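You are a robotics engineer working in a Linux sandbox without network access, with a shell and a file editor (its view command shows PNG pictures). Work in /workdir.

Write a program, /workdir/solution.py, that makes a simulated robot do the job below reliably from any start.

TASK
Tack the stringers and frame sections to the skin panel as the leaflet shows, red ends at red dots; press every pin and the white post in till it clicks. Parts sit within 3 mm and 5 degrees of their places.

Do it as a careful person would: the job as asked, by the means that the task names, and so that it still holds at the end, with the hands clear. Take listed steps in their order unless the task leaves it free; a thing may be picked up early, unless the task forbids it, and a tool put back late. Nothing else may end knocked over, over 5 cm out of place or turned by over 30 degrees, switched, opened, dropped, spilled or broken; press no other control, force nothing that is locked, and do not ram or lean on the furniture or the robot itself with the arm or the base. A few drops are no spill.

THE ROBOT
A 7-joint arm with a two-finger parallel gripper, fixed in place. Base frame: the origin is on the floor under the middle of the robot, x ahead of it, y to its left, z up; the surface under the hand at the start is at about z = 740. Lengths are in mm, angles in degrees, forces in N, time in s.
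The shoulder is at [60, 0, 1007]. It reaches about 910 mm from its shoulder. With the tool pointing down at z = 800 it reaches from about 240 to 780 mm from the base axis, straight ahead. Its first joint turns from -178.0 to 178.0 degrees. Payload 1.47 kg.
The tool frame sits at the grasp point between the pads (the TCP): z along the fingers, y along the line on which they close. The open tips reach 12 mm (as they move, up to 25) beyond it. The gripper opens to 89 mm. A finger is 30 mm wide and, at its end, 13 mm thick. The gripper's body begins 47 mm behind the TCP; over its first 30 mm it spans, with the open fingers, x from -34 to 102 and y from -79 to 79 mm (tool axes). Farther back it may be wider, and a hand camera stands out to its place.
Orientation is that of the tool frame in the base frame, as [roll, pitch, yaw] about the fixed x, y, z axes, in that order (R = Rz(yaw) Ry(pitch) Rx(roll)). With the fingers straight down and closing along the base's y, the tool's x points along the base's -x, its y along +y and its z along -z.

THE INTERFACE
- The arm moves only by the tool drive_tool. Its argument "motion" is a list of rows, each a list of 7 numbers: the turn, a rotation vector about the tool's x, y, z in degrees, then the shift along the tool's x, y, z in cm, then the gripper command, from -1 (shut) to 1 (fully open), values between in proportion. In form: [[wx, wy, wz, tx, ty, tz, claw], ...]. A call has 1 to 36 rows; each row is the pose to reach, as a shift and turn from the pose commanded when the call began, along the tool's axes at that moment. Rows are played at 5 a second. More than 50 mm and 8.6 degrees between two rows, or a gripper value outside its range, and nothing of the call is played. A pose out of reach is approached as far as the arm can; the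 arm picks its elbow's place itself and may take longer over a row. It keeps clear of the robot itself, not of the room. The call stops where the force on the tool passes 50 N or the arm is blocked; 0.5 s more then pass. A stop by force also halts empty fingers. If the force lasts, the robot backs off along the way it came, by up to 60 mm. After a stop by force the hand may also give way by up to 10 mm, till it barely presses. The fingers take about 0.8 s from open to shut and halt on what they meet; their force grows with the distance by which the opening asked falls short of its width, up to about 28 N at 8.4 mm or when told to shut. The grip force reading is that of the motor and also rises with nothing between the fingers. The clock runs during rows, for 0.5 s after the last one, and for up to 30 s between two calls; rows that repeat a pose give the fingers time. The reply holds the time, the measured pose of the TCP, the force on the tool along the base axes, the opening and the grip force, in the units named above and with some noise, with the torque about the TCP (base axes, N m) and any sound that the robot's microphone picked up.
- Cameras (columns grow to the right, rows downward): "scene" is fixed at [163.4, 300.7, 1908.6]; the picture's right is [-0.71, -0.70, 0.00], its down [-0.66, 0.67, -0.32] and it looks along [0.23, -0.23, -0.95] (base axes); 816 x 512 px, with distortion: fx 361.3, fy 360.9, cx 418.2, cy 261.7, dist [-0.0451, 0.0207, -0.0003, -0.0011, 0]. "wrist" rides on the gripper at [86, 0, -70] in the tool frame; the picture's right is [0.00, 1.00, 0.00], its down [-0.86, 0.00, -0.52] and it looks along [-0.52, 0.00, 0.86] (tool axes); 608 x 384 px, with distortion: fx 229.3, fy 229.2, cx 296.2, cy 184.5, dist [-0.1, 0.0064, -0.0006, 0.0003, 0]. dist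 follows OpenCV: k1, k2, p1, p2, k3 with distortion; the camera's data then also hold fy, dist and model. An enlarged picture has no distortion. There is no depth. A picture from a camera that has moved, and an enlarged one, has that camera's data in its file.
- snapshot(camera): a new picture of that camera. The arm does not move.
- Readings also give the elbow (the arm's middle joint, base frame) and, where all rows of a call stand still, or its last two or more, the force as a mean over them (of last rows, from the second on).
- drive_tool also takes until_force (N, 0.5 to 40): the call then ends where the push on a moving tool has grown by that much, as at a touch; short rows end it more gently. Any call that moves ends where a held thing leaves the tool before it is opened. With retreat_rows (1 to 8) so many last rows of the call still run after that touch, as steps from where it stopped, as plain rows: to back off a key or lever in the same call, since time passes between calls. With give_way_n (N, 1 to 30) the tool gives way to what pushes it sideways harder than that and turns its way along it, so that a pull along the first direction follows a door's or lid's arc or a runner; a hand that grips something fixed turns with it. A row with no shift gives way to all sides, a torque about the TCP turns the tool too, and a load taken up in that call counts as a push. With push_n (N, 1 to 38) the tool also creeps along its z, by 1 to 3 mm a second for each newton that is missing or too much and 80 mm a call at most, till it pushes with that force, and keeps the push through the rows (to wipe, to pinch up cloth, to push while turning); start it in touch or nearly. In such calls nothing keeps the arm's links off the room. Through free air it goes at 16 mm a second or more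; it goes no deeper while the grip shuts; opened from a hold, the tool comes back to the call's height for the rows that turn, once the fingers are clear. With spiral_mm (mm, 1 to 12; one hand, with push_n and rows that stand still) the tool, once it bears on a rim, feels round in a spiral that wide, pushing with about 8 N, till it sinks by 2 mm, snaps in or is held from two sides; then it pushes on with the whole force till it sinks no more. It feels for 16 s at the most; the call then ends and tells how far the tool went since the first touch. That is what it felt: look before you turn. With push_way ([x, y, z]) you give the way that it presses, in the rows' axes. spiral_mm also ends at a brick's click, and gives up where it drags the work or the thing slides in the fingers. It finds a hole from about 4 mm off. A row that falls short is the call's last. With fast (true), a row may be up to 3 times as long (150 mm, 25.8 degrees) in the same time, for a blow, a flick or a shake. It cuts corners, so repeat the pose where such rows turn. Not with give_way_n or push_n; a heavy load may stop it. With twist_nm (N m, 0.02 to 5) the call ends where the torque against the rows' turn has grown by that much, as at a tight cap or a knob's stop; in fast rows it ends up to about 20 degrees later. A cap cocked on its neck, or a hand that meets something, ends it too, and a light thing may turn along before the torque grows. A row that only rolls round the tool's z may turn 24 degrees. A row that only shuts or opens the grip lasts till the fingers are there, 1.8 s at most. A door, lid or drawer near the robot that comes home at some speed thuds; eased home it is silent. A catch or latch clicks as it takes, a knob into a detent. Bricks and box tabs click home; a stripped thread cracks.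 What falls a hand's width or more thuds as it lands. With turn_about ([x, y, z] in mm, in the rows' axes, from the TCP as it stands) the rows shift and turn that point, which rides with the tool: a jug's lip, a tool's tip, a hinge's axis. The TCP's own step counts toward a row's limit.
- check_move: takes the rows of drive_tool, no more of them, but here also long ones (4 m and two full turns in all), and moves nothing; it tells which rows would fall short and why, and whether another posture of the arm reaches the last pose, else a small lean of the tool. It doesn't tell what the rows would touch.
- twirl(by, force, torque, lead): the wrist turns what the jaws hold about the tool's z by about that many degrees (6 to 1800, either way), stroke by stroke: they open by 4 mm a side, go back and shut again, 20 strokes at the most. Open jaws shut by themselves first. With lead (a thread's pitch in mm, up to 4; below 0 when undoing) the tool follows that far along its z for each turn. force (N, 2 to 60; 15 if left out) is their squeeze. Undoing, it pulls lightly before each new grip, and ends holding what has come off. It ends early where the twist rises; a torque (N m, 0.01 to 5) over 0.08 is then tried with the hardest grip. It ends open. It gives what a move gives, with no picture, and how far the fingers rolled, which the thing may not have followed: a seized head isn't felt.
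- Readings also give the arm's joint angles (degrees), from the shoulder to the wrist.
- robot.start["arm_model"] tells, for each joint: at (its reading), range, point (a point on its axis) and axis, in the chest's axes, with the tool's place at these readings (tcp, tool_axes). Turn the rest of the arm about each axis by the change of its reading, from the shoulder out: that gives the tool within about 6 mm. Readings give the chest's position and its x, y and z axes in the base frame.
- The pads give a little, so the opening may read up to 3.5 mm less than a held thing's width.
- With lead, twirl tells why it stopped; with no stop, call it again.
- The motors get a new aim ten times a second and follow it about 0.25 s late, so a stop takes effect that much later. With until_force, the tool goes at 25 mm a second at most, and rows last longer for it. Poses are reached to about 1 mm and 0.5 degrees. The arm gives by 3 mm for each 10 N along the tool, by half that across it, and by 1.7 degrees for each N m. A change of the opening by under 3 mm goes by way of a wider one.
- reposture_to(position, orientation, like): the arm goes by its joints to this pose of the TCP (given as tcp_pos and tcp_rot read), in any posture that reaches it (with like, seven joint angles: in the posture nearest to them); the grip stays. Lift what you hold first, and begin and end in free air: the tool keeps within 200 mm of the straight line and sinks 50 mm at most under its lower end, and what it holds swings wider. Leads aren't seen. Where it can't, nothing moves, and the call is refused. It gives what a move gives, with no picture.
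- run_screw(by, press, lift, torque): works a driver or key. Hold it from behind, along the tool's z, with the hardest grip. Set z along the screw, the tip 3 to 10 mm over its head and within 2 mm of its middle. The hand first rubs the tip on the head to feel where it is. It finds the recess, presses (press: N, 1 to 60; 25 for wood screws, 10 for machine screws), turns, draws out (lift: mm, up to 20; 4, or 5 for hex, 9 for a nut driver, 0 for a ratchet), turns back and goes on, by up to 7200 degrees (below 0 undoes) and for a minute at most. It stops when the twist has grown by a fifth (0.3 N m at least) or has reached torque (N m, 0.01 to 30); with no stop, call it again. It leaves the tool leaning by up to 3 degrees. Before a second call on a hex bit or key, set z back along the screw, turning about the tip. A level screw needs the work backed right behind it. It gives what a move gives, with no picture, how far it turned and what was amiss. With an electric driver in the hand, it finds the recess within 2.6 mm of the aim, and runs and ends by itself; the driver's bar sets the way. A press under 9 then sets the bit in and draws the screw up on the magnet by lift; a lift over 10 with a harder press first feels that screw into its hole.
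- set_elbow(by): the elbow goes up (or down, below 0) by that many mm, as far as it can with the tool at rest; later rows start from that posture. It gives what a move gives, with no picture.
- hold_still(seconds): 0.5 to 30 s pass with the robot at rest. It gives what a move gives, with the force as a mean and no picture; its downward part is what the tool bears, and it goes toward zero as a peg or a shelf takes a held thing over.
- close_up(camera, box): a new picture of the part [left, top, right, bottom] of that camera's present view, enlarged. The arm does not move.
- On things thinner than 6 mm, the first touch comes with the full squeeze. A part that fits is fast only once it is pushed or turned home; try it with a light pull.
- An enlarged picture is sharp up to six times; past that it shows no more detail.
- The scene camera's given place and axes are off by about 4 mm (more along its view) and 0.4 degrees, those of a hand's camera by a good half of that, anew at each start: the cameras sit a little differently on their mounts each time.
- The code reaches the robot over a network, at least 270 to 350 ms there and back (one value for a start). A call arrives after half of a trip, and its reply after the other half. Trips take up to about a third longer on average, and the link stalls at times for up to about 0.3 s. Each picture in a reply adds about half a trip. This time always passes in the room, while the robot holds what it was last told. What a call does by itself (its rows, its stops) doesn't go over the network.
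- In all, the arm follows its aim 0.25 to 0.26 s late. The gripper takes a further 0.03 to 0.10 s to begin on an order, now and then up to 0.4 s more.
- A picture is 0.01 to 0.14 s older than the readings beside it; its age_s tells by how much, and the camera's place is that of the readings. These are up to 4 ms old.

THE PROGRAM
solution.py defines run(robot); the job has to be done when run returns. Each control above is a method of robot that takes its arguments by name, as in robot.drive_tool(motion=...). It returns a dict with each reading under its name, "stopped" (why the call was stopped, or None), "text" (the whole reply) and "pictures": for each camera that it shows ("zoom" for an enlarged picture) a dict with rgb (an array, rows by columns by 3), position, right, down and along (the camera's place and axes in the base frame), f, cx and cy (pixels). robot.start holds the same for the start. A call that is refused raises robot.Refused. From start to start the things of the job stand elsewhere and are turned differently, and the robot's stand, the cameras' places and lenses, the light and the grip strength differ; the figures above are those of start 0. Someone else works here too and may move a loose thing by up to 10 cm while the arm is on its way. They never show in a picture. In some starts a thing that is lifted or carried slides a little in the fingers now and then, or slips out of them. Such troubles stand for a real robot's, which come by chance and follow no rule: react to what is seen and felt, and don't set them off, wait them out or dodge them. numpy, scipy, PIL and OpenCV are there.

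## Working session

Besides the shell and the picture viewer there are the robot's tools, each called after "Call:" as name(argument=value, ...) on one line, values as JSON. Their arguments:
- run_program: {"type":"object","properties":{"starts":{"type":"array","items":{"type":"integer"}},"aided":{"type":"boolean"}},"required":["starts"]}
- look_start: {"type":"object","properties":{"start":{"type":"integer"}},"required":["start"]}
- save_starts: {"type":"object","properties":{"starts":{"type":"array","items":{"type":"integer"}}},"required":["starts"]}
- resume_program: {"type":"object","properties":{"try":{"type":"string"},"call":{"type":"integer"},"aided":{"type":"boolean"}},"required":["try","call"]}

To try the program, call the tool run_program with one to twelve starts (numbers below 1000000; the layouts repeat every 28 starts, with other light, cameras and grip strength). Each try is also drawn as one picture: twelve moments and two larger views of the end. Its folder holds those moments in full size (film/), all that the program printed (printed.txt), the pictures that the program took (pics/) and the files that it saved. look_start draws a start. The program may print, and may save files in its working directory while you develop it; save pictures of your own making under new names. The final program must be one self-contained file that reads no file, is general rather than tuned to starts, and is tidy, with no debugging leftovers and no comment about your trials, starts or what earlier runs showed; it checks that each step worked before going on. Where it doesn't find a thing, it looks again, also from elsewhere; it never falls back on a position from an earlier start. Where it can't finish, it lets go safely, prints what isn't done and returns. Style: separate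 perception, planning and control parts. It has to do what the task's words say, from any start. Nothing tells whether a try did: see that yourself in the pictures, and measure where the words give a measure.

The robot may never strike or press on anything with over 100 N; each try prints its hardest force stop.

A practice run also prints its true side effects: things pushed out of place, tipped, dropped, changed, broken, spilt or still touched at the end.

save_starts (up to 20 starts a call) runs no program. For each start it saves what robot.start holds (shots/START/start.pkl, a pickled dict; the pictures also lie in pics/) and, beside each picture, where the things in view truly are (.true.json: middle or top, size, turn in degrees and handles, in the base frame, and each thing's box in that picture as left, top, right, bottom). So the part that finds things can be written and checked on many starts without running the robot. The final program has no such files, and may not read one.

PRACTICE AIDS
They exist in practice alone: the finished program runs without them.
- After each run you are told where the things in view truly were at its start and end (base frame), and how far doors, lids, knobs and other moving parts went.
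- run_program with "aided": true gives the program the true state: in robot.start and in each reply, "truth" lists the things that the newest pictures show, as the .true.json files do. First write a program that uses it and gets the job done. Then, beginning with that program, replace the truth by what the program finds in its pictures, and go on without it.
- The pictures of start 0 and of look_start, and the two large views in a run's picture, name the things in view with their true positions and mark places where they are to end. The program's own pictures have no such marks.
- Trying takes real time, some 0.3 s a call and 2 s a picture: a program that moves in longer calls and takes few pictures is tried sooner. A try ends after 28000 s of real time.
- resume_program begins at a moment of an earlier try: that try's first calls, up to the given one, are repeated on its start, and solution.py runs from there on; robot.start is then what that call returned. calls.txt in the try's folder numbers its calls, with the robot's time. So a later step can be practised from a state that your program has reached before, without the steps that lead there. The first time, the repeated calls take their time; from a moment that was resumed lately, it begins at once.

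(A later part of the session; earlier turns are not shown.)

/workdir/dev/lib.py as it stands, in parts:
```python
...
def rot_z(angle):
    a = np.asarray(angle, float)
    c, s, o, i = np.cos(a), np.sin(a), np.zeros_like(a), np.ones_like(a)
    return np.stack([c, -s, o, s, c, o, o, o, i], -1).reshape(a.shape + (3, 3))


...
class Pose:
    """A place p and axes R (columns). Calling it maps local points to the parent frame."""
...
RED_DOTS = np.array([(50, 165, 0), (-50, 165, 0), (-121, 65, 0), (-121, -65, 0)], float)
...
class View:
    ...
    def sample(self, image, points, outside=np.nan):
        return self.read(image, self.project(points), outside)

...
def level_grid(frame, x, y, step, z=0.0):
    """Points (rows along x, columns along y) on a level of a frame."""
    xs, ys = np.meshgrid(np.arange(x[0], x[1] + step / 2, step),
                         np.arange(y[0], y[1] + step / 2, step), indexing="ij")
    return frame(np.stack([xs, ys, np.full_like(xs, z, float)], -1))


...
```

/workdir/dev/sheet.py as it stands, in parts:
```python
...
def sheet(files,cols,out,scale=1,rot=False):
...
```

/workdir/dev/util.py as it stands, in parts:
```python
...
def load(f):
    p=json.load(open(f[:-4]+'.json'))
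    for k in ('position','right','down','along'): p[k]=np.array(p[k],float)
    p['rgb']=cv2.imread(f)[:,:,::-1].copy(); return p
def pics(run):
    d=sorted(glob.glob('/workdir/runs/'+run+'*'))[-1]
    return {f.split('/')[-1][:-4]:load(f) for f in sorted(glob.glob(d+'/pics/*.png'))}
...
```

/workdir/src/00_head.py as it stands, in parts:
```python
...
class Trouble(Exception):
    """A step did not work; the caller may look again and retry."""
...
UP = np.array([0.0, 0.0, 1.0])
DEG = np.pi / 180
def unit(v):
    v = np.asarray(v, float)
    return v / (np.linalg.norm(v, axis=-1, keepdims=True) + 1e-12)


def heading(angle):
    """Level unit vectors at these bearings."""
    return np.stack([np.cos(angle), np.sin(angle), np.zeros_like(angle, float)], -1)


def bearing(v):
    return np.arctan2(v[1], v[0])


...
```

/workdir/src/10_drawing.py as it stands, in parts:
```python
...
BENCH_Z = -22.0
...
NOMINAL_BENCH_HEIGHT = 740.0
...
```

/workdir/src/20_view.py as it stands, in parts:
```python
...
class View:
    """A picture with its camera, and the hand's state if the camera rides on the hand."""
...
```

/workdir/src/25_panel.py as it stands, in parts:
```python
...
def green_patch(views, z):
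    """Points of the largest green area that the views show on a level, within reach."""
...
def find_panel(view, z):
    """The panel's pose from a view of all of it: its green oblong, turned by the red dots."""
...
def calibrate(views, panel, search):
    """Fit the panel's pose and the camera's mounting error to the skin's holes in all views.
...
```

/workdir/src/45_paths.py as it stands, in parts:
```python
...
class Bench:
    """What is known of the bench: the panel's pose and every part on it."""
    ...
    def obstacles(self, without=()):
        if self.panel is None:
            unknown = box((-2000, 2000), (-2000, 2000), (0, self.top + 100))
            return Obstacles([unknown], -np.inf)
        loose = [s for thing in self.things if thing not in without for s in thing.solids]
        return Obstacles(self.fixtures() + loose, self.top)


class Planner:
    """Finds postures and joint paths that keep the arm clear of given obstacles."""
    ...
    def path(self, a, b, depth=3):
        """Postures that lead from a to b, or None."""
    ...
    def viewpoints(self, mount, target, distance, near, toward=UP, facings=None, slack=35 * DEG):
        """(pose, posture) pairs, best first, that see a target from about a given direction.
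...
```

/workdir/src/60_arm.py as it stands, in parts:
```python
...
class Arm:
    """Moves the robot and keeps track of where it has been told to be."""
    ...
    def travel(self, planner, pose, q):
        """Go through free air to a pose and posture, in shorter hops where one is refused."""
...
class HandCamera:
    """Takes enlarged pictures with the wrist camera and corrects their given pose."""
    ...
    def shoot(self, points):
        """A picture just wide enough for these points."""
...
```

```bash
cd /workdir && cat dev/build.sh dev/util.py dev/sheet.py dev/b2.py; nproc; free -g; python3 -c "import numpy, scipy, cv2; print(numpy.__version__, scipy.__version__, cv2.__version__)"; pip list 2>/dev/null | head -50
```

```text
#!/bin/bash
# build.sh [extra files...]: src/*.py + extras -> solution.py ; also dev/lib.py for offline use
cd /workdir; cat src/*.py > dev/lib.py; cat src/*.py "$@" > solution.py; python3 -m py_compile solution.py && wc -l solution.py
import json,cv2,numpy as np,glob,pickle
def load(f):
    p=json.load(open(f[:-4]+'.json'))
    for k in ('position','right','down','along'): p[k]=np.array(p[k],float)
    p['rgb']=cv2.imread(f)[:,:,::-1].copy(); return p
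def pics(run):
    d=sorted(glob.glob('/workdir/runs/'+run+'*'))[-1]
    return {f.split('/')[-1][:-4]:load(f) for f in sorted(glob.glob(d+'/pics/*.png'))}
from scipy.spatial.transform import Rotation as Rot
def cam(p,x=None):
    R=np.array([p['right'],p['down'],p['along']]).T; U,_,V=np.linalg.svd(R); R=U@V
    if x is None: return p['position'],R
    return p['position']+R@x[:3],R@Rot.from_rotvec(x[3:6]).as_matrix()
def proj(p,X,x=None):
    c,R=cam(p,x); w=(np.asarray(X,float)-c)@R; a=w[...,0]/w[...,2]; b=w[...,1]/w[...,2]
    k=p.get('dist',[0,0]); r2=a*a+b*b; d=1+k[0]*r2+k[1]*r2*r2
    return np.stack([p['cx']-.25+p['f']*a*d,p['cy']-.25+p['f']*b*d],-1)
def plane(p,o,ea,eb,ra,rb,s,x=None,grid=10):
    A,B=np.meshgrid(np.arange(ra[0],ra[1],1/s),np.arange(rb[0],rb[1],1/s))
    X=np.array(o)+A[...,None]*np.array(ea)+B[...,None]*np.array(eb); uv=proj(p,X,x).astype(np.float32)
    im=cv2.remap(p['rgb'],uv[...,0],uv[...,1],cv2.INTER_CUBIC)[:,:,::-1].copy()
    if grid:
        for a in range(int(np.ceil(ra[0]/grid))*grid,int(ra[1]),grid):
            u=int(round((a-ra[0])*s)); im[::4,min(u,im.shape[1]-1)]=(255,0,0); cv2.putText(im,str(a),(u+1,10),0,.33,(255,0,255),1)
        for b in range(int(np.ceil(rb[0]/grid))*grid,int(rb[1]),grid):
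            v=int(round((b-rb[0])*s)); im[min(v,im.shape[0]-1),::4]=(255,0,0); cv2.putText(im,str(b),(1,v-1),0,.33,(255,0,255),1)
    return im
def stack(ims,h=False):
    if h: H=max(i.shape[0] for i in ims); return np.hstack([cv2.copyMakeBorder(i,0,H-i.shape[0],0,4,0) for i in ims])
    W=max(i.shape[1] for i in ims); return np.vstack([cv2.copyMakeBorder(i,0,4,0,W-i.shape[1],0) for i in ims])
import sys,cv2,numpy as np,glob,os
def sheet(files,cols,out,scale=1,rot=False):
    ims=[]
    for f in files:
        im=cv2.imread(f)
        if rot: im=im[::-1,::-1].copy()
        if scale!=1: im=cv2.resize(im,None,fx=scale,fy=scale,interpolation=cv2.INTER_AREA if scale<1 else cv2.INTER_CUBIC)
        cv2.putText(im,os.path.basename(f)[:-4],(3,14),0,.5,(255,0,255),1); ims.append(im)
    h=max(i.shape[0] for i in ims); w=max(i.shape[1] for i in ims)
    ims=[cv2.copyMakeBorder(i,0,h-i.shape[0],0,w-i.shape[1],0) for i in ims]
    while len(ims)%cols: ims.append(ims[0]*0)
    cv2.imwrite(out,np.vstack([np.hstack(ims[r:r+cols]) for r in range(0,len(ims),cols)]))
if __name__=='__main__':
    d=sys.argv[1]
    if d=='last': d=sorted(glob.glob('runs/*'))[-1]
    else: d=sorted(glob.glob('runs/'+d+'*'))[-1]
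    cols=int(sys.argv[2]); scale=float(sys.argv[3]); sel=sys.argv[4:]
    fs=sorted(glob.glob(d+'/pics/*.png'))
    out=[]
    for s in sel:
        if '-' in s:
            a,b=map(int,s.split('-')); out+=[f for f in fs if a<=int(os.path.basename(f).split('_')[0])<=b]
        else: out+=[f for f in fs if int(os.path.basename(f).split('_')[0])==int(s)]
    sheet(out,cols,'pics/sheet.png',abs(scale),scale<0)
import numpy as np
from scipy.spatial.transform import Rotation as Rot
def skew(a): return np.array([[0,-a[2],a[1]],[a[2],0,-a[0]],[-a[1],a[0],0]])
class Kin:
    def __init__(s,start):
        m=start['arm_model']; C=np.array(start['chest axes']).T; c=np.array(start['chest position'])
        s.q0=np.radians(m['at']); s.lo,s.hi=np.radians(m['range']).T
        s.pt=np.array(m['point'])@C.T+c; s.ax=np.array(m['axis'])@C.T; s.ax/=np.linalg.norm(s.ax,axis=1)[:,None]
        s.p=C@m['tcp']+c; s.R=C@np.array(m['tool_axes']).T
        s.K=np.array([skew(a) for a in s.ax]); s.K2=s.K@s.K
    def fk(s,q):
        R=np.eye(3); t=np.zeros(3); P=[];A=[]
        for i in range(7):
            P.append(R@s.pt[i]+t); A.append(R@s.ax[i]); d=q[i]-s.q0[i]
            E=np.eye(3)+np.sin(d)*s.K[i]+(1-np.cos(d))*s.K2[i]
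            t=t+R@(s.pt[i]-E@s.pt[i]); R=R@E
        return R@s.p+t,R@s.R,np.array(P),np.array(A)
    def ik(s,p,R,q,pref=None):
        q=q.copy()
        for it in range(120):
            p1,R1,P,A=s.fk(q); e=np.r_[(p-p1)/300,Rot.from_matrix(R@R1.T).as_rotvec()]
            J=np.vstack([np.cross(A,p1-P).T/300,A.T]); Ji=J.T@np.linalg.inv(J@J.T+1e-4*np.eye(6))
            dq=Ji@e
            if it<90:
                g=np.zeros(7); g[2]=-q[2]*.3; g[4]=-q[4]*.05
                g+=np.maximum(0,s.lo+.3-q)*2-np.maximum(0,q-s.hi+.3)*2
                dq+=(np.eye(7)-Ji@J)@g
            dq*=min(1,.3/np.abs(dq).max()); q=np.clip(q+dq,s.lo,s.hi)
        return q,np.linalg.norm(e)
    def best(s,p,R):
        out=[]
        az=np.arctan2(p[1],p[0])
        for j7 in (-2,0,2):
            q,e=s.ik(np.array(p,float),R,np.array([az,.3,0,1.5,0,1.2,j7]))
            out.append((e*1000+abs(q[2])+abs(q[4])*.5,tuple(q)))
        c,q=min(out); return np.array(q),c
import numpy as np, time
from scipy.spatial.transform import Rotation as Rot
def pose(r): return np.array(r['tcp_pos']), Rot.from_euler('xyz', r['tcp_rot'], degrees=True).as_matrix()
def down(yaw, tilt=0):
    return (Rot.from_euler('z',yaw,degrees=True)*Rot.from_euler('y',180,degrees=True)*Rot.from_euler('y',tilt,degrees=True)).as_matrix()
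def proj(pic,P):
    v=np.array(P,float)-pic['position']; x=v@pic['right']/(v@pic['along']); y=v@pic['down']/(v@pic['along'])
    k=pic.get('dist',[0]*5); r2=x*x+y*y; d=1+k[0]*r2+k[1]*r2*r2
    return np.array([pic['cx']+pic['f']*x*d,pic['cy']+pic['f']*y*d])
class A:
    def __init__(s, robot): s.robot=robot; s.r=robot.start; s.g=1
    def go(s,p,R,g=None,step=40,**k):
        if g is not None: s.g=g
        p0,R0=pose(s.r); d=R0.T@(np.array(p)-p0); w=Rot.from_matrix(R0.T@R).as_rotvec(degrees=True)
        n=int(max(np.linalg.norm(d)/step,np.linalg.norm(w)/8))+1
        rows=[[*(w*i/n),*(d*i/n/10),s.g] for i in range(1,n+1)]
        rows.append(rows[-1])
        s.r=s.robot.drive_tool(motion=[[float(x) for x in r] for r in rows],**k)
        print('GO',np.round(p,1),s.r['stopped'],s.r['text'].split('elbow')[0].replace('\n',' | '))
    def zoom(s,P,half):
        p,R=pose(s.r)
        pic=dict(position=p+R@[86,0,-70],right=R@[0,1,0],down=R@[-.856,0,-.517],along=R@[-.517,0,.856],f=229.3,cx=296.2,cy=184.5,dist=[-.1,.0064])
        u,v=proj(pic,P)
        u=min(max(u,half*1.58+1),607-half*1.58); v=min(max(v,half+1),383-half)
        return s.robot.close_up(camera='wrist',box=[int(u-half*1.58),int(v-half),int(u+half*1.58),int(v+half)])
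import numpy as np
from scipy.spatial.transform import Rotation
def rot_y(a):
    a=np.asarray(a,float); c,s,o,l=np.cos(a),np.sin(a),np.zeros_like(a),np.ones_like(a)
    return np.stack([c,o,s,o,l,o,-s,o,c],-1).reshape(a.shape+(3,3))
def rot_z(a):
    a=np.asarray(a,float); c,s,o,l=np.cos(a),np.sin(a),np.zeros_like(a),np.ones_like(a)
    return np.stack([c,-s,o,s,c,o,o,o,l],-1).reshape(a.shape+(3,3))
def wrap(a): return (a+np.pi)%(2*np.pi)-np.pi
class Kinematics:
    def __init__(self,start):
        k=Kin(start); p,R,P,A=k.fk(np.zeros(7))
        self.lo,self.hi=k.lo,k.hi
        self.shoulder=P[0]; f=np.array([1,0,1.])
        self.upper=(P[3]-P[0])*f; self.fore=(P[5]-P[3])*f; self.hand=(p-P[5])*f; self.mount=R.round()
    def postures(self,p,R):
        q7=np.radians(np.arange(-172,172.1,2.)); R6=R@self.mount.T@rot_z(-q7)
        v=p-R6@self.hand-self.shoulder; d=np.linalg.norm(v,axis=1)
        E,F=self.upper,self.fore; lE,lF=np.linalg.norm(E),np.linalg.norm(F)
        c=(d*d-lE*lE-lF*lF)/(2*lE*lF); ok=abs(c)<1
        q7,R6,v,d,c=q7[ok],R6[ok],v[ok],d[ok],c[ok]
        q4=np.arctan2(E[0],E[2])-np.arctan2(F[0],F[2])+np.arccos(c)
        w=E+rot_y(q4)@F; beta=q4-np.arctan2(w[:,0],w[:,2])
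        e=v/d[:,None]; a6=R6[:,:,1]; m=np.cross(e,a6); lm=np.linalg.norm(m,axis=1)+1e-9; b1=m/lm[:,None]; b2=np.cross(e,b1)
        cp=-np.cos(beta)*(e*a6).sum(1)/(np.sin(beta)*lm+1e-12); ok=abs(cp)<=1; out=[]
        q7,R6,q4,beta,e,b1,b2,cp=[x[ok] for x in (q7,R6,q4,beta,e,b1,b2,cp)]
        for sg in (1,-1):
            n=cp[:,None]*b1+sg*np.sqrt(1-cp*cp)[:,None]*b2
            a5=np.cos(beta)[:,None]*e+np.sin(beta)[:,None]*np.cross(n,e)
            R4=np.stack([np.cross(n,a5),n,a5],-1); R3=R4@rot_y(-q4); M=R4.transpose(0,2,1)@R6
            q5=np.arctan2(-M[:,0,1],M[:,1,1]); q6=np.arctan2(-M[:,2,0],M[:,2,2])
            q1=np.arctan2(R3[:,1,2],R3[:,0,2]); q2=np.arccos(np.clip(R3[:,2,2],-1,1)); q3=np.arctan2(R3[:,2,1],-R3[:,2,0])
            out+=[np.c_[q1,q2,q3,q4,q5,q6,q7],np.c_[wrap(q1+np.pi),-q2,wrap(q3+np.pi),q4,q5,q6,q7]]
        q=np.vstack(out); mg=np.radians(3)
        return q[((q>self.lo+mg)&(q<self.hi-mg)).all(1)]
    def best(self,p,R):
        q=self.postures(np.array(p,float),R)
        if not len(q): return None,99
        c=abs(q[:,2])+.5*abs(q[:,4])+.2*abs(q[:,6])+3*np.maximum(0,abs(q[:,6])-2.7)+2*np.maximum(0,-q[:,5]-.5)
        return q[c.argmin()],c.min()
MODEL={'arm_model': {'at': [-54.44, -11.71, 0.19, 113.95, 0.04, 77.76, 125.75], 'range': [[-175.0, 175.0], [-116.0, 118.0], [-175.0, 175.0], [-3.0, 181.0], [-175.0, 175.0], [-95.0, 178.0], [-175.0, 175.0]], 'point': [[60.0, 0.0, 0.0], [60.0, 0.0, 0.0], [25.4, 48.4, 286.9], [55.4, 6.7, 297.6], [260.6, -278.3, 300.7], [260.6, -278.3, 300.7], [305.0, -340.0, 203.7]], 'axis': [[0.0, 0.0, 1.0], [0.8135, 0.5816, 0.0], [-0.1181, 0.1652, 0.9792], [0.8115, 0.5843, -0.0007], [0.5709, -0.7932, -0.2119], [0.8116, 0.5842, 0.0], [0.0, 0.0, -1.0]], 'slides': [False, False, False, False, False, False, False], 'tcp':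 [305.0, -340.0, 53.9], 'tool_axes': [[-1.0, 0.0001, 0.0], [0.0001, 1.0, 0.0], [0.0, 0.0, -1.0]]}, 'chest axes': [[1.0, -0.0002, 0.0], [0.0002, 1.0, 0.0], [0.0, 0.0, 1.0]], 'chest position': [0.1, 0.1, 1007.1]}
def short(r):
    return ' | '.join(l for l in r['text'].split('\n') if not l.startswith(('elbow','chest','joint','time','ft_','tcp_'))).replace('contact_force','F').replace('finger_','').replace("; the commanded pose now lies on the row's line, as far along as the tool got",'')
class B(A):
    def __init__(s,robot): A.__init__(s,robot); s.k=Kinematics(dict(MODEL)); s.c=pose(s.r)
    def jump(s,p,R):
        q,c=s.k.best(p,R)
        s.r=s.robot.reposture_to(position=[float(x) for x in p],orientation=Rot.from_matrix(R).as_euler('xyz',degrees=True).tolist(),like=np.degrees(q).tolist())
        s.c=(np.array(p,float),R); s.rep('JUMP')
    def rep(s,t):
        p,R=pose(s.r); print(t,s.c[0].round(1),'err',(p-s.c[0]).round(1),Rot.from_matrix(R@s.c[1].T).as_rotvec(degrees=True).round(2),short(s.r))
    def go(s,p=None,R=None,gap=None,step=40,hold=1,**k):
        if gap is not None: s.g=max(-1,min(1,(gap+.3)/44.4-1))
        p0,R0=s.c
        if p is None: p=p0
        if R is None: R=R0
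        d=R0.T@(np.array(p)-p0); w=Rot.from_matrix(R0.T@R).as_rotvec(degrees=True)
        n=int(max(np.linalg.norm(d)/step,np.linalg.norm(w)/8))+1
        rows=[[*(w*i/n),*(d*i/n/10),s.g] for i in range(1,n+1)]
        rows+=[rows[-1]]*hold
        s.r=s.robot.drive_tool(motion=[[float(x) for x in r] for r in rows],**k)
        s.c=(np.array(p,float),R); s.rep('GO')
        if s.r['stopped'] or 'push_n' in k: s.c=pose(s.r)
    def up(s,dz,**k): s.go(s.c[0]+[0,0,dz],**k)
def unit(deg): return np.array([np.cos(np.radians(deg)),np.sin(np.radians(deg)),0])
def pick(a,c,yaw,th,sc,gap=26):
    d=unit(yaw+90); R=down(yaw+270,th); c=np.array(c,float)
    corner=c+d*sc; corner[2]=740.7
    p=corner-R@[-15,0,25.1]
    a.go(gap=gap)
    a.jump(p+[0,0,70],R)
    a.go(p+[0,0,15]); a.go(p,step=5,until_force=4)
    a.go(p,gap=0,hold=3)
    P,Rm=pose(a.r); ax=d*np.cos(.04)+[0,0,-.04]
    tip=Rm.T@(c+25*ax-P); tip[1]=0; ax=Rm.T@ax; ax[1]=0; ax/=np.linalg.norm(ax)
    print('tip',tip,ax)
    a.up(20,step=10)
    a.zoom(pose(a.r)[0]+Rm@(tip-25*ax),55)
    a.up(70)
    return tip,ax
2
               total        used        free      shared  buff/cache   available
Mem:               3           0           3           0           0           3
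Swap:              0           0           0
2.3.5 1.16.1 4.12.0
```

View /workdir/start0/pics/000_scene.png

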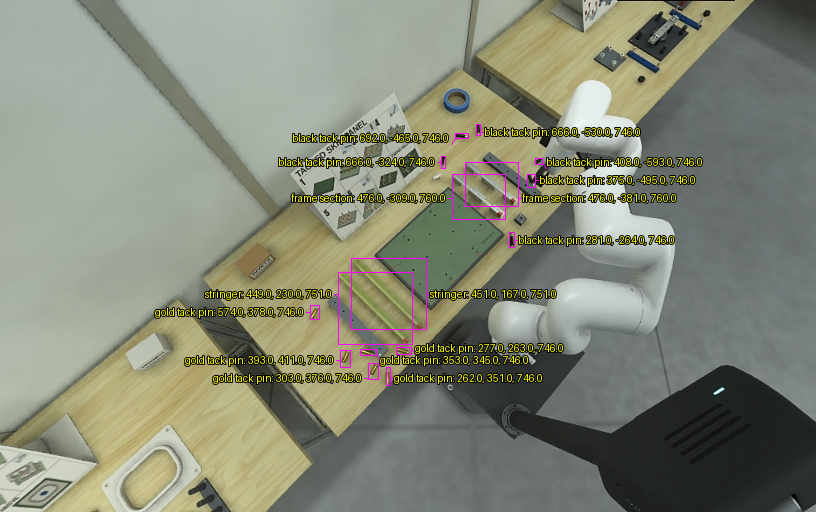

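```bash
cd /workdir && ls runs/013_start0 runs/013_start0/pics shots/0 shots/0/pics; cat runs/013_start0/calls.txt | cut -c1-200 | tail -30; python3 -c "
import json;d=json.load(open('shots/0/pics/'+__import__('os').listdir('shots/0/pics')[0].split('.')[0].split('_')[0]+'_scene.true.json'));print(json.dumps(d)[:3000])"
```

```text
runs/013_start0:
calls.txt
film
film.png
pics
printed.txt
solution.py

runs/013_start0/pics:
056_zoom.json
056_zoom.png
072_zoom.json
072_zoom.png
075_zoom.json
075_zoom.png
077_zoom.json
077_zoom.png
081_zoom.json
081_zoom.png
101_zoom.json
101_zoom.png

shots/0:
pics
start.pkl

shots/0/pics:
000_scene.json
000_scene.png
000_scene.true.json
000_wrist.json
000_wrist.png
000_wrist.true.json
51 73.6 s drive_tool
52 75.1 s drive_tool
53 76.5 s drive_tool
54 78.1 s drive_tool
55 79.5 s drive_tool
56 81.0 s drive_tool
57 81.4 s close_up
58 84.0 s drive_tool
59 84.4 s close_up
60 86.6 s drive_tool
61 87.0 s close_up
62 88.8 s drive_tool
63 90.8 s reposture_to
64 91.2 s close_up
65 92.9 s drive_tool
66 97.2 s drive_tool
67 98.7 s drive_tool
68 100.1 s drive_tool
69 101.6 s drive_tool
70 103.1 s drive_tool
71 104.5 s drive_tool
72 106.0 s drive_tool
73 107.4 s drive_tool
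74 108.8 s drive_tool
75 110.3 s drive_tool
76 111.8 s drive_tool
77 113.3 s drive_tool
78 114.7 s drive_tool
79 116.2 s drive_tool
80 116.5 s close_up
{"time_s": 0.0, "things": [{"name": "stringer", "centre": [451.0, 167.0, 751.0], "size": [320.0, 27.0, 22.0], "yaw": 0.0, "tilt": 0, "foot_top_z": [740.0, 762.0], "box": [351, 258, 426, 329]}, {"name": "frame section", "centre": [476.0, -309.0, 760.0], "size": [40.0, 230.0, 40.0], "yaw": -90.0, "tilt": 0, "foot_top_z": [740.0, 780.0], "box": [452, 174, 505, 219]}, {"name": "stringer", "centre": [449.0, 230.0, 751.0], "size": [320.0, 27.0, 22.0], "yaw": 1.0, "tilt": 0, "foot_top_z": [740.0, 762.0], "box": [338, 272, 412, 344]}, {"name": "frame section", "centre": [476.0, -381.0, 760.0], "size": [40.0, 230.0, 40.0], "yaw": -90.0, "tilt": 0, "foot_top_z": [740.0, 780.0], "box": [465, 162, 518, 206]}, {"name": "gold tack pin", "centre": [277.0, 263.0, 746.0], "size": [14.0, 14.0, 50.0], "yaw": 118.0, "tilt": 87, "foot_top_z": [738.0, 755.0], "box": [396, 347, 411, 354]}, {"name": "gold tack pin", "centre": [353.0, 345.0, 746.0], "size": [14.0, 14.0, 50.0], "yaw": 118.0, "tilt": 87, "foot_top_z": [738.0, 755.0], "box": [360, 349, 376, 355]}, {"name": "gold tack pin", "centre": [303.0, 376.0, 746.0], "size": [14.0, 14.0, 50.0], "yaw": 17.0, "tilt": 87, "foot_top_z": [738.0, 755.0], "box": [368, 363, 378, 379]}, {"name": "gold tack pin", "centre": [393.0, 411.0, 746.0], "size": [14.0, 14.0, 50.0], "yaw": 22.0, "tilt": 87, "foot_top_z": [738.0, 755.0], "box": [340, 350, 350, 367]}, {"name": "gold tack pin", "centre": [574.0, 378.0, 746.0], "size": [14.0, 14.0, 50.0], "yaw": -160.0, "tilt": 87, "foot_top_z": [738.0, 755.0], "box": [310, 305, 319, 319]}, {"name": "gold tack pin", "centre": [262.0, 351.0, 746.0], "size": [14.0, 14.0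, 50.0], "yaw": -132.0, "tilt": 87, "foot_top_z": [738.0, 755.0], "box": [386, 367, 390, 385]}, {"name": "black tack pin", "centre": [375.0, -495.0, 746.0], "size": [14.0, 14.0, 50.0], "yaw": 63.0, "tilt": 88, "foot_top_z": [736.0, 756.0], "box": [527, 174, 535, 187]}, {"name": "black tack pin", "centre": [281.0, -264.0, 746.0], "size": [14.0, 14.0, 50.0], "yaw": -137.0, "tilt": 87, "foot_top_z": [738.0, 755.0], "box": [509, 232, 514, 247]}, {"name": "black tack pin", "centre": [692.0, -465.0, 746.0], "size": [14.0, 14.0, 50.0], "yaw": 128.0, "tilt": 87, "foot_top_z": [738.0, 755.0], "box": [455, 133, 468, 138]}, {"name": "black tack pin", "centre": [666.0, -324.0, 746.0], "size": [14.0, 14.0, 50.0], "yaw": 35.0, "tilt": 87, "foot_top_z": [738.0, 755.0], "box": [441, 156, 445, 168]}, {"name": "black tack pin", "centre": [666.0, -530.0, 746.0], "size": [14.0, 14.0, 50.0], "yaw": 47.0, "tilt": 87, "foot_top_z": [738.0, 755.0], "box": [476, 124, 480, 135]}, {"name": "black tack pin", "centre": [408.0, -593.0, 746.0], "size": [14.0, 14.0, 50.0], "yaw": 164.0, "tilt": 87, "foot_top_z": [738.0, 755.0], "box": [535, 158, 542, 164]}]}
```

```bash
cd /workdir && cat runs/013_start0/pics/056_zoom.json; python3 -c "
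import cv2,glob
for f in glob.glob('runs/01[23]*/pics/*.png'): print(f,cv2.imread(f).shape)" | head -5
cat > src/70_lookout.py <<'EOF'
# ======================================================================================
# Control: carrying the camera about to find things
# ======================================================================================

class Lookout:
    """Takes the hand camera to where it sees what is asked for."""

    def __init__(self, arm, bench):
        self.arm, self.bench = arm, bench
        self.camera = HandCamera(arm)

    def planner(self):
        return Planner(self.arm.kin, self.bench.obstacles())

    def face(self, target, distance, toward=UP, facings=None):
        """Bring the camera to a distance from a target, about in the direction `toward`."""
        planner = self.planner()
        for farther in (0, 50, 120):
            for pose, q in planner.viewpoints(self.camera.mount, target, distance + farther,
                                              self.arm.joints, toward, facings)[:4]:
                if planner.path(self.arm.joints, q):
                    return self.arm.travel(planner, pose, q)
        raise Trouble("no place to look from")

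    def around(self, target, radius):
        return self.camera.shoot(target + radius * heading(np.arange(8) * np.pi / 4))

    def locate_panel(self):
        """Find the panel from above, then measure it and the camera's mounting together."""
        level = NOMINAL_BENCH_HEIGHT - BENCH_Z
        patch = green_patch([View(p) for p in self.arm.robot.start["pictures"].values()], level)
        guesses = [] if patch is None else [patch.mean(0)]
        guesses += list(450 * heading(np.radians([0, 50, -50, 100, -100])) + level * UP)
        for attempt, guess in enumerate(guesses):
            for _ in range(2):
                self.face(guess, 400)
                view = self.around(guess, 420)
                self.bench.panel = find_panel(view, level)
                if self.bench.panel and self._measure_panel():
                    return
                self.bench.panel = None
                patch = green_patch([view], level)
                if patch is None:
                    break
                guess = patch.mean(0)
        raise Trouble("the skin panel is not found")

    def _measure_panel(self):
        panel, views = self.bench.panel, []
        ahead = bearing(panel.axis)
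        for x, y, toward, facing in ((0, 0, (0, 0, 1), 0), (0, 55, (-0.2, 0.7, 1), 90),
                                     (0, -55, (-0.2, -0.7, 1), -90), (0, 0, (-0.6, 0, 1), 0)):
            target = panel([x, y, 0])
            self.face(target, 225, panel.R @ unit(toward),
                      ahead + (facing + np.array([0, 25, -25])) * DEG)
            views.append(self.around(target, 105))
        try:
            panel, _, _ = calibrate(views, panel, 9)
            self.bench.panel, self.camera.correction, error = calibrate(views, panel, 7)
        except Trouble:
            return False
        return error < 0.5
EOF
cat > dev/x_survey.py <<'EOF'


import json, time
def run(robot):
    arm = Arm(robot); bench = Bench(); look = Lookout(arm, bench)
    log = {'pics': []}
    orig = robot.close_up
    truths = {}
    def shot(tag, view):
        r = last[0]
        log['pics'].append(dict(tag=tag, truth=r.get('truth'), tool=[arm.pose.p.tolist(), arm.pose.R.tolist()], gap=arm.gap))
    last = [None]
    class R2:
        def __getattr__(s, k): return getattr(robot, k)
        def close_up(s, **k):
            r = robot.close_up(**k); last[0] = r
            log['pics'].append(dict(tag=tag[0], truth=r.get('truth'), tool=[arm.pose.p.tolist(), arm.pose.R.tolist()], gap=arm.gap))
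            return r
    tag = ['cal']
    arm.robot = R2()
    t0 = time.time()
    try:
        look.locate_panel()
        P = bench.panel; C = look.camera.correction
        log['panel'] = [P.p.tolist(), P.R.tolist()]; log['corr'] = [C.p.tolist(), C.R.tolist()]
        print('panel', P.p.round(2), round(bearing(P.axis) / DEG, 2), 'corr', C.p.round(2), Rotation.from_matrix(C.R).as_rotvec(degrees=True).round(2))
        tag[0] = 'survey'
        ahead = bearing(P.axis)
        for y in (-470, -230, 230, 470):
            look.face(P([50, y, BENCH_Z]), 370, UP, ahead + np.radians([0, 15, -15]))
            for x in (-80, 190):
                look.camera.shoot(P(np.array([(x + a, y + b, BENCH_Z) for a in (-145, 145) for b in (-170, 170)])))
    except Trouble as e:
        print('TROUBLE', e)
    json.dump(log, open('log.json', 'w'))
    print('wall', round(time.time() - t0), 'robot', arm.reading['time'])
EOF
dev/build.sh dev/x_survey.py
```

```text
{"position": [425.5, -65.8, 836.4], "right": [-0.8669, 0.4985, 0.001], "down": [0.2426, 0.4203, 0.8743], "along": [0.4354, 0.7582, -0.4853], "f": 779.1, "cx": 308.3, "cy": 108.9, "age_s": 0.043}runs/012_start0/pics/049_zoom.png (384, 608, 3)
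runs/012_start0/pics/039_zoom.png (384, 608, 3)
runs/013_start0/pics/075_zoom.png (384, 608, 3)
runs/013_start0/pics/101_zoom.png (384, 608, 3)
runs/013_start0/pics/056_zoom.png (384, 608, 3)
986 solution.py
```

Call:
run_program(starts=[0,1,3,8], aided=true)

```text
start 0: the program ran to its end; ended at 41 s after 24 calls; force stops 0; side effects: none; picture: runs/014_start0/film.png
truly, at the start (base frame, mm): stringer middle [451.0, 167.0, 751.0], turned 0.0 degrees; frame section middle [476.0, -309.0, 760.0], turned -90.0 degrees; stringer middle [449.0, 230.0, 751.0], turned 1.0 degrees; frame section middle [476.0, -381.0, 760.0], turned -90.0 degrees; gold tack pin middle [277.0, 263.0, 746.0], turned 118.0 degrees; gold tack pin middle [353.0, 345.0, 746.0], turned 118.0 degrees; gold tack pin middle [303.0, 376.0, 746.0], turned 17.0 degrees; gold tack pin middle [393.0, 411.0, 746.0], turned 22.0 degrees; gold tack pin middle [574.0, 378.0, 746.0], turned -160.0 degrees; gold tack pin middle [262.0, 351.0, 746.0], turned -132.0 degrees; black tack pin middle [375.0, -495.0, 746.0], turned 63.0 degrees; black tack pin middle [281.0, -264.0, 746.0], turned -137.0 degrees; black tack pin middle [692.0, -465.0, 746.0], turned 128.0 degrees; black tack pin middle [666.0, -324.0, 746.0], turned 35.0 degrees; black tack pin middle [666.0, -530.0, 746.0], turned 47.0 degrees; black tack pin middle [408.0, -593.0, 746.0], turned 164.0 degrees
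truly, at the end (base frame, mm): stringer middle [451.0, 167.0, 751.0], turned 0.0 degrees; frame section middle [476.0, -309.0, 760.0], turned -90.0 degrees; stringer middle [449.0, 230.0, 751.0], turned 1.0 degrees; frame section middle [476.0, -381.0, 760.0], turned -90.0 degrees; gold tack pin middle [277.0, 263.0, 746.0], turned 118.0 degrees; gold tack pin middle [353.0, 345.0, 746.0], turned 118.0 degrees; gold tack pin middle [303.0, 376.0, 746.0], turned 17.0 degrees; gold tack pin middle [393.0, 411.0, 746.0], turned 22.0 degrees; gold tack pin middle [574.0, 378.0, 746.0], turned -160.0 degrees; gold tack pin middle [262.0, 351.0, 746.0], turned -132.0 degrees; black tack pin middle [375.0, -495.0, 746.0], turned 63.0 degrees; black tack pin middle [281.0, -264.0, 746.0], turned -137.0 degrees; black tack pin middle [692.0, -465.0, 746.0], turned 128.0 degrees; black tack pin middle [666.0, -324.0, 746.0], turned 35.0 degrees; black tack pin middle [666.0, -530.0, 746.0], turned 47.0 degrees; black tack pin middle [408.0, -593.0, 746.0], turned 164.0 degrees
panel [440.73 -73.1  762.37] 0.07 corr [-0.68 -0.6   2.93] [ 0.17  0.2  -0.15]
wall 49 robot 39.7

start 1: the program ran to its end; ended at 42 s after 29 calls; force stops 0; side effects: none; picture: runs/014_start1/film.png
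truly, at the start (base frame, mm): stringer middle [486.0, 273.0, 751.0], turned 0.0 degrees; frame section middle [511.0, -203.0, 760.0], turned -90.0 degrees; stringer middle [486.0, 338.0, 751.0], turned 0.0 degrees; frame section middle [511.0, -275.0, 760.0], turned -90.0 degrees; gold tack pin middle [603.0, 447.0, 746.0], turned -161.0 degrees; gold tack pin middle [302.0, 229.0, 746.0], turned -29.0 degrees; gold tack pin middle [451.0, 513.0, 746.0], turned -52.0 degrees; gold tack pin middle [567.0, 515.0, 746.0], turned -81.0 degrees; gold tack pin middle [386.0, 445.0, 746.0], turned 94.0 degrees; gold tack pin middle [746.0, 377.0, 746.0], turned -67.0 degrees; black tack pin middle [567.0, -424.0, 746.0], turned 84.0 degrees; black tack pin middle [725.0, -393.0, 746.0], turned 39.0 degrees; black tack pin middle [365.0, -260.0, 746.0], turned 88.0 degrees; black tack pin middle [435.0, -445.0, 746.0], turned 62.0 degrees; black tack pin middle [729.0, -313.0, 746.0], turned 88.0 degrees; black tack pin middle [648.0, -160.0, 746.0], turned -154.0 degrees
truly, at the end (base frame, mm): stringer middle [486.0, 273.0, 751.0], turned 0.0 degrees; frame section middle [511.0, -203.0, 760.0], turned -90.0 degrees; stringer middle [486.0, 338.0, 751.0], turned 0.0 degrees; frame section middle [511.0, -275.0, 760.0], turned -90.0 degrees; gold tack pin middle [603.0, 447.0, 746.0], turned -161.0 degrees; gold tack pin middle [302.0, 229.0, 746.0], turned -29.0 degrees; gold tack pin middle [451.0, 513.0, 746.0], turned -52.0 degrees; gold tack pin middle [567.0, 515.0, 746.0], turned -81.0 degrees; gold tack pin middle [386.0, 445.0, 746.0], turned 94.0 degrees; gold tack pin middle [746.0, 377.0, 746.0], turned -67.0 degrees; black tack pin middle [567.0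, -424.0, 746.0], turned 84.0 degrees; black tack pin middle [725.0, -393.0, 746.0], turned 39.0 degrees; black tack pin middle [365.0, -260.0, 746.0], turned 88.0 degrees; black tack pin middle [435.0, -445.0, 746.0], turned 62.0 degrees; black tack pin middle [729.0, -313.0, 746.0], turned 88.0 degrees; black tack pin middle [648.0, -160.0, 746.0], turned -154.0 degrees
TROUBLE the arm refuses the path
wall 48 robot 41.6

start 3: the program ran to its end; ended at 34 s after 19 calls; force stops 0; side effects: none; picture: runs/014_start3/film.png
truly, at the start (base frame, mm): stringer middle [451.0, 308.0, 751.0], turned 0.0 degrees; frame section middle [476.0, -167.0, 760.0], turned -90.0 degrees; stringer middle [451.0, 373.0, 751.0], turned 0.0 degrees; frame section middle [476.0, -239.0, 760.0], turned -90.0 degrees; gold tack pin middle [670.0, 337.0, 746.0], turned -104.0 degrees; gold tack pin middle [329.0, 549.0, 746.0], turned -29.0 degrees; gold tack pin middle [663.0, 432.0, 746.0], turned 17.0 degrees; gold tack pin middle [270.0, 432.0, 746.0], turned -169.0 degrees; gold tack pin middle [503.0, 556.0, 746.0], turned 87.0 degrees; gold tack pin middle [619.0, 456.0, 746.0], turned -41.0 degrees; black tack pin middle [295.0, -137.0, 746.0], turned 163.0 degrees; black tack pin middle [383.0, -412.0, 746.0], turned 149.0 degrees; black tack pin middle [262.0, -218.0, 746.0], turned -68.0 degrees; black tack pin middle [305.0, -281.0, 746.0], turned 148.0 degrees; black tack pin middle [317.0, -389.0, 746.0], turned 85.0 degrees; black tack pin middle [677.0, -320.0, 746.0], turned -39.0 degrees
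truly, at the end (base frame, mm): stringer middle [451.0, 308.0, 751.0], turned 0.0 degrees; frame section middle [476.0, -167.0, 760.0], turned -90.0 degrees; stringer middle [451.0, 373.0, 751.0], turned 0.0 degrees; frame section middle [476.0, -239.0, 760.0], turned -90.0 degrees; gold tack pin middle [670.0, 337.0, 746.0], turned -104.0 degrees; gold tack pin middle [329.0, 549.0, 746.0], turned -29.0 degrees; gold tack pin middle [663.0, 432.0, 746.0], turned 17.0 degrees; gold tack pin middle [270.0, 432.0, 746.0], turned -169.0 degrees; gold tack pin middle [503.0, 556.0, 746.0], turned 87.0 degrees; gold tack pin middle [619.0, 456.0, 746.0], turned -41.0 degrees; black tack pin middle [295.0, -137.0, 746.0], turned 163.0 degrees; black tack pin middle [383.0, -412.0, 746.0], turned 149.0 degrees; black tack pin middle [262.0, -218.0, 746.0], turned -68.0 degrees; black tack pin middle [305.0, -281.0, 746.0], turned 148.0 degrees; black tack pin middle [317.0, -389.0, 746.0], turned 85.0 degrees; black tack pin middle [677.0, -320.0, 746.0], turned -39.0 degrees
TROUBLE the skin panel is not found
wall 39 robot 33.4

start 8: the program ran to its end; ended at 38 s after 20 calls; force stops 0; side effects: none; picture: runs/014_start8/film.png
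truly, at the start (base frame, mm): stringer middle [486.0, 131.0, 751.0], turned 0.0 degrees; frame section middle [511.0, -344.0, 760.0], turned -90.0 degrees; stringer middle [486.0, 196.0, 751.0], turned 0.0 degrees; frame section middle [511.0, -416.0, 760.0], turned -90.0 degrees; gold tack pin middle [315.0, 289.0, 746.0], turned 140.0 degrees; gold tack pin middle [290.0, 247.0, 746.0], turned 28.0 degrees; gold tack pin middle [401.0, 329.0, 746.0], turned -49.0 degrees; gold tack pin middle [632.0, 274.0, 746.0], turned -64.0 degrees; gold tack pin middle [367.0, 358.0, 746.0], turned -90.0 degrees; gold tack pin middle [332.0, 341.0, 746.0], turned 52.0 degrees; black tack pin middle [682.0, -504.0, 746.0], turned -19.0 degrees; black tack pin middle [733.0, -411.0, 746.0], turned 149.0 degrees; black tack pin middle [306.0, -511.0, 746.0], turned 130.0 degrees; black tack pin middle [379.0, -607.0, 746.0], turned 162.0 degrees; black tack pin middle [345.0, -460.0, 746.0], turned -110.0 degrees; black tack pin middle [487.0, -591.0, 746.0], turned 94.0 degrees
truly, at the end (base frame, mm): stringer middle [486.0, 131.0, 751.0], turned 0.0 degrees; frame section middle [511.0, -344.0, 760.0], turned -90.0 degrees; stringer middle [486.0, 196.0, 751.0], turned 0.0 degrees; frame section middle [511.0, -416.0, 760.0], turned -90.0 degrees; gold tack pin middle [315.0, 289.0, 746.0], turned 140.0 degrees; gold tack pin middle [290.0, 247.0, 746.0], turned 28.0 degrees; gold tack pin middle [401.0, 329.0, 746.0], turned -49.0 degrees; gold tack pin middle [632.0, 274.0, 746.0], turned -64.0 degrees; gold tack pin middle [367.0, 358.0, 746.0], turned -90.0 degrees; gold tack pin middle [332.0, 341.0, 746.0], turned 52.0 degrees; black tack pin middle [682.0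, -504.0, 746.0], turned -19.0 degrees; black tack pin middle [733.0, -411.0, 746.0], turned 149.0 degrees; black tack pin middle [306.0, -511.0, 746.0], turned 130.0 degrees; black tack pin middle [379.0, -607.0, 746.0], turned 162.0 degrees; black tack pin middle [345.0, -460.0, 746.0], turned -110.0 degrees; black tack pin middle [487.0, -591.0, 746.0], turned 94.0 degrees
TROUBLE the skin panel is not found
wall 42 robot 37.1
```

```bash
cd /workdir && cat runs/014_start1/calls.txt | tail -14; ls runs/014_start3 runs/014_start3/pics | head -40; python3 - <<'EOF'
import sys,glob; sys.path.insert(0,'dev')
from sheet import sheet
fs=sorted(glob.glob('runs/014_start3/pics/*.png'))[:3]+sorted(glob.glob('runs/014_start8/pics/*.png'))[:3]
sheet(fs,3,'pics/sheet.png',0.9)
EOF
```

```text
11 17.5 s reposture_to
12 17.9 s close_up
13 20.4 s reposture_to
14 20.8 s close_up
15 25.6 s reposture_to
16 25.9 s close_up
17 28.6 s reposture_to
18 28.9 s close_up
19 31.6 s reposture_to
20 32.0 s close_up
21 35.6 s reposture_to
22 38.1 s reposture_to
23 40.0 s reposture_to
24 41.6 s reposture_to
runs/014_start3:
calls.txt
film
film.png
log.json
pics
printed.txt
solution.py

runs/014_start3/pics:
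000_scene.json
000_scene.png
000_wrist.json
000_wrist.png
002_zoom.json
002_zoom.png
005_zoom.json
005_zoom.png
007_zoom.json
007_zoom.png
010_zoom.json
010_zoom.png
012_zoom.json
012_zoom.png
016_zoom.json
016_zoom.png
020_zoom.json
020_zoom.png
024_zoom.json
024_zoom.png
```

View /workdir/pics/sheet.png

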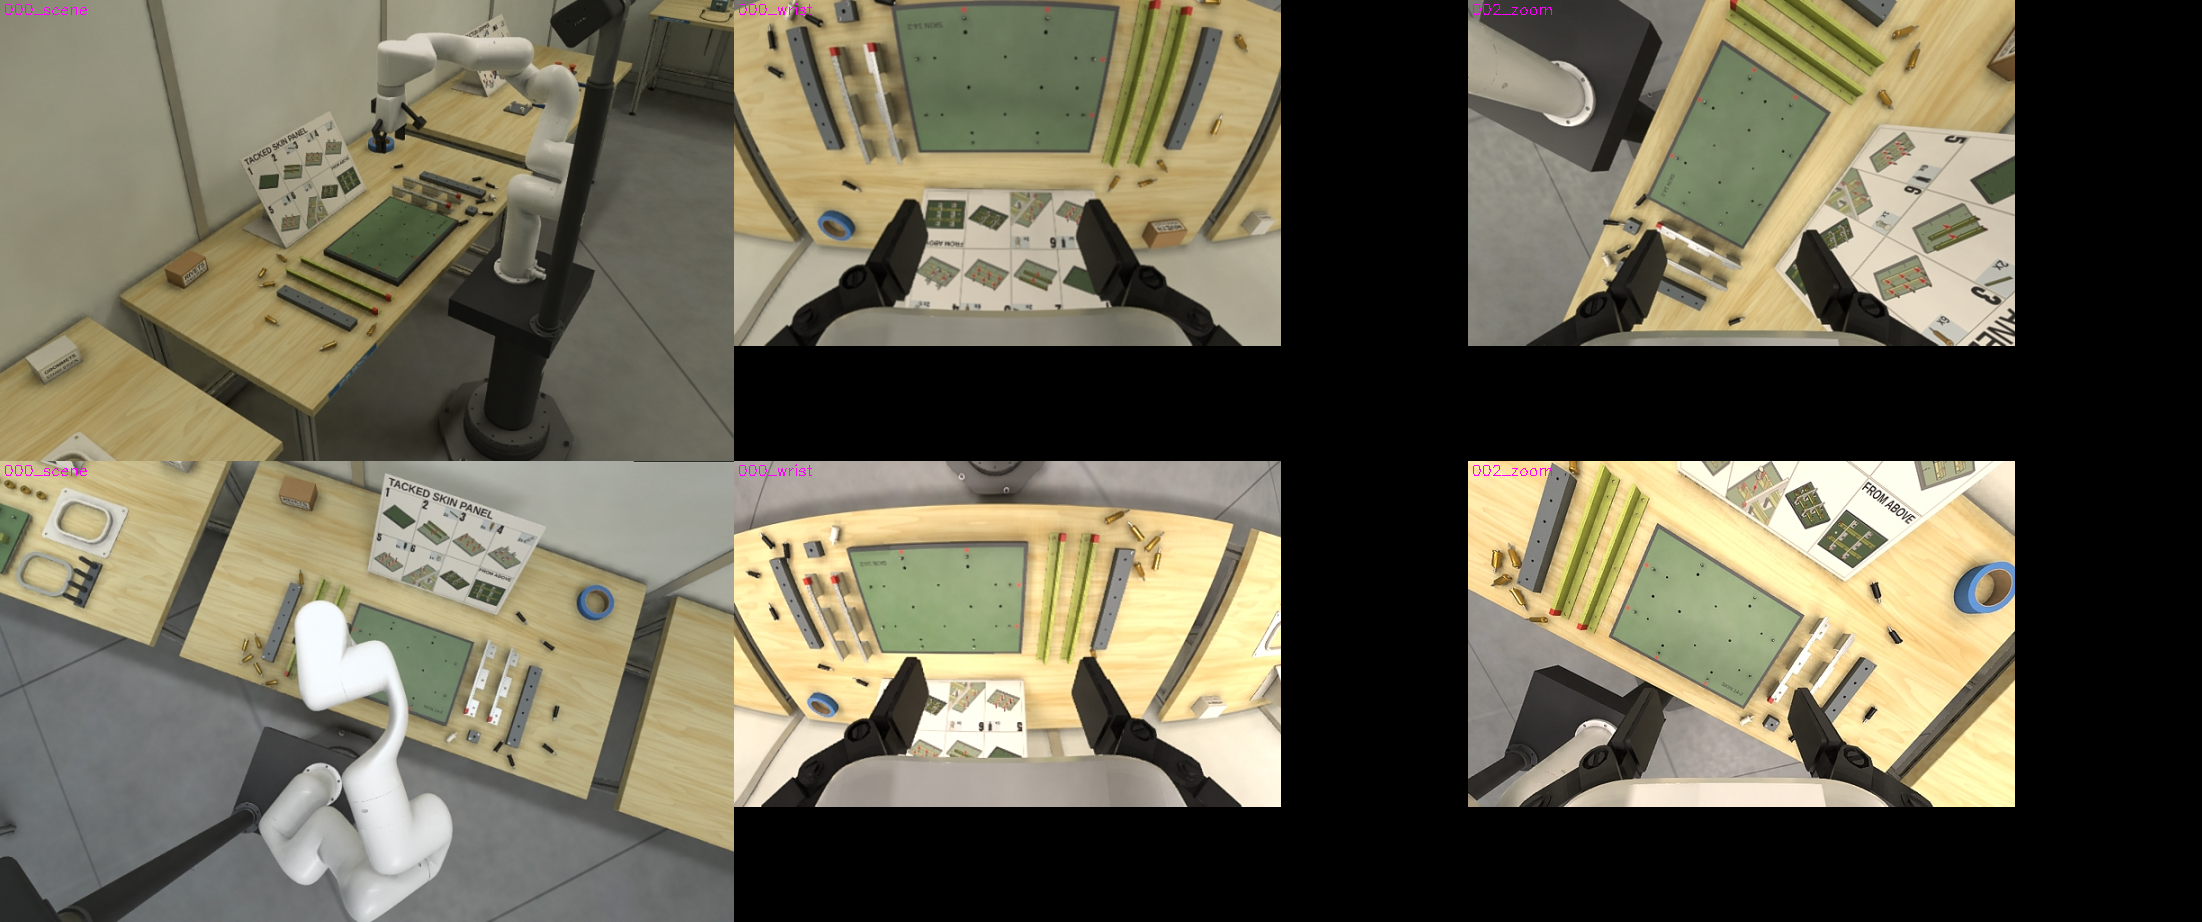

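```bash
cd /workdir && cat > dev/t1.py <<'EOF'
import sys; sys.path.insert(0,'dev')
from lib import *; from util import *
for s in (0,1,3,8):
    P=pics(f'014_start{s}')
    v=View([p for k,p in P.items() if 'zoom' in k][0])
    patch=green_patch([v],762)
    middle, size, angle = cv2.minAreaRect(patch[:, :2].astype(np.float32))
    across = angle * DEG + (0 if size[0] < size[1] else np.pi / 2)
    red=np.log(v.rgb[...,0]+10)-np.log(v.rgb[...,1]+10)
    for h in (0,np.pi):
        pose=Pose([*middle,762],rot_z(across+h))
        print(s,np.round(size),[ (round(float(np.nanmax(v.sample(red,level_grid(pose@Pose(d),(-5,5),(-5,5),1)))),2)) for d in RED_DOTS])
EOF
python3 dev/t1.py; cat runs/014_start1/printed.txt; python3 - <<'EOF'
import json
L=json.load(open('/workdir/runs/014_start1/log.json'))
for p in L['pics']: print(p['tag'],[round(x) for x in p['tool'][0]], len(p['truth']))
print(L['pics'][-1]['truth'][:3])
EOF
```

```text
0 [345. 246.] [-0.15, -0.13, -0.09, -0.09]
0 [345. 246.] [0.45, 0.44, 0.58, 0.57]
1 [240. 135.] [0.11, 0.09, 0.1, 0.1]
1 [240. 135.] [-0.14, -0.11, -0.12, -0.11]
TROUBLE the arm refuses the path
wall 48 robot 41.6
cal [512, -35, 1068] 16
cal [577, -88, 1068] 16
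cal [449, -58, 1067] 16
cal [514, 94, 1067] 16
cal [317, 294, 1068] 16
cal [443, -8, 1068] 16
cal [230, -343, 1068] 16
cal [419, 67, 893] 16
cal [423, 126, 894] 16
cal [449, -40, 900] 16
[{'name': 'stringer', 'centre': [486.0, 273.0, 751.0], 'size': [320.0, 27.0, 22.0], 'yaw': 0.0, 'tilt': 0, 'foot_top_z': [740.0, 762.0]}, {'name': 'frame section', 'centre': [511.0, -203.0, 760.0], 'size': [40.0, 230.0, 40.0], 'yaw': -90.0, 'tilt': 0, 'foot_top_z': [740.0, 780.0]}, {'name': 'stringer', 'centre': [486.0, 338.0, 751.0], 'size': [320.0, 27.0, 22.0], 'yaw': 0.0, 'tilt': 0, 'foot_top_z': [740.0, 762.0]}]Traceback (most recent call last):
  File "/workdir/dev/t1.py", line 7, in <module>
    middle, size, angle = cv2.minAreaRect(patch[:, :2].astype(np.float32))
                                          ~~~~~^^^^^^^
TypeError: 'NoneType' object is not subscriptable
```

View /workdir/runs/014_start1/film.png

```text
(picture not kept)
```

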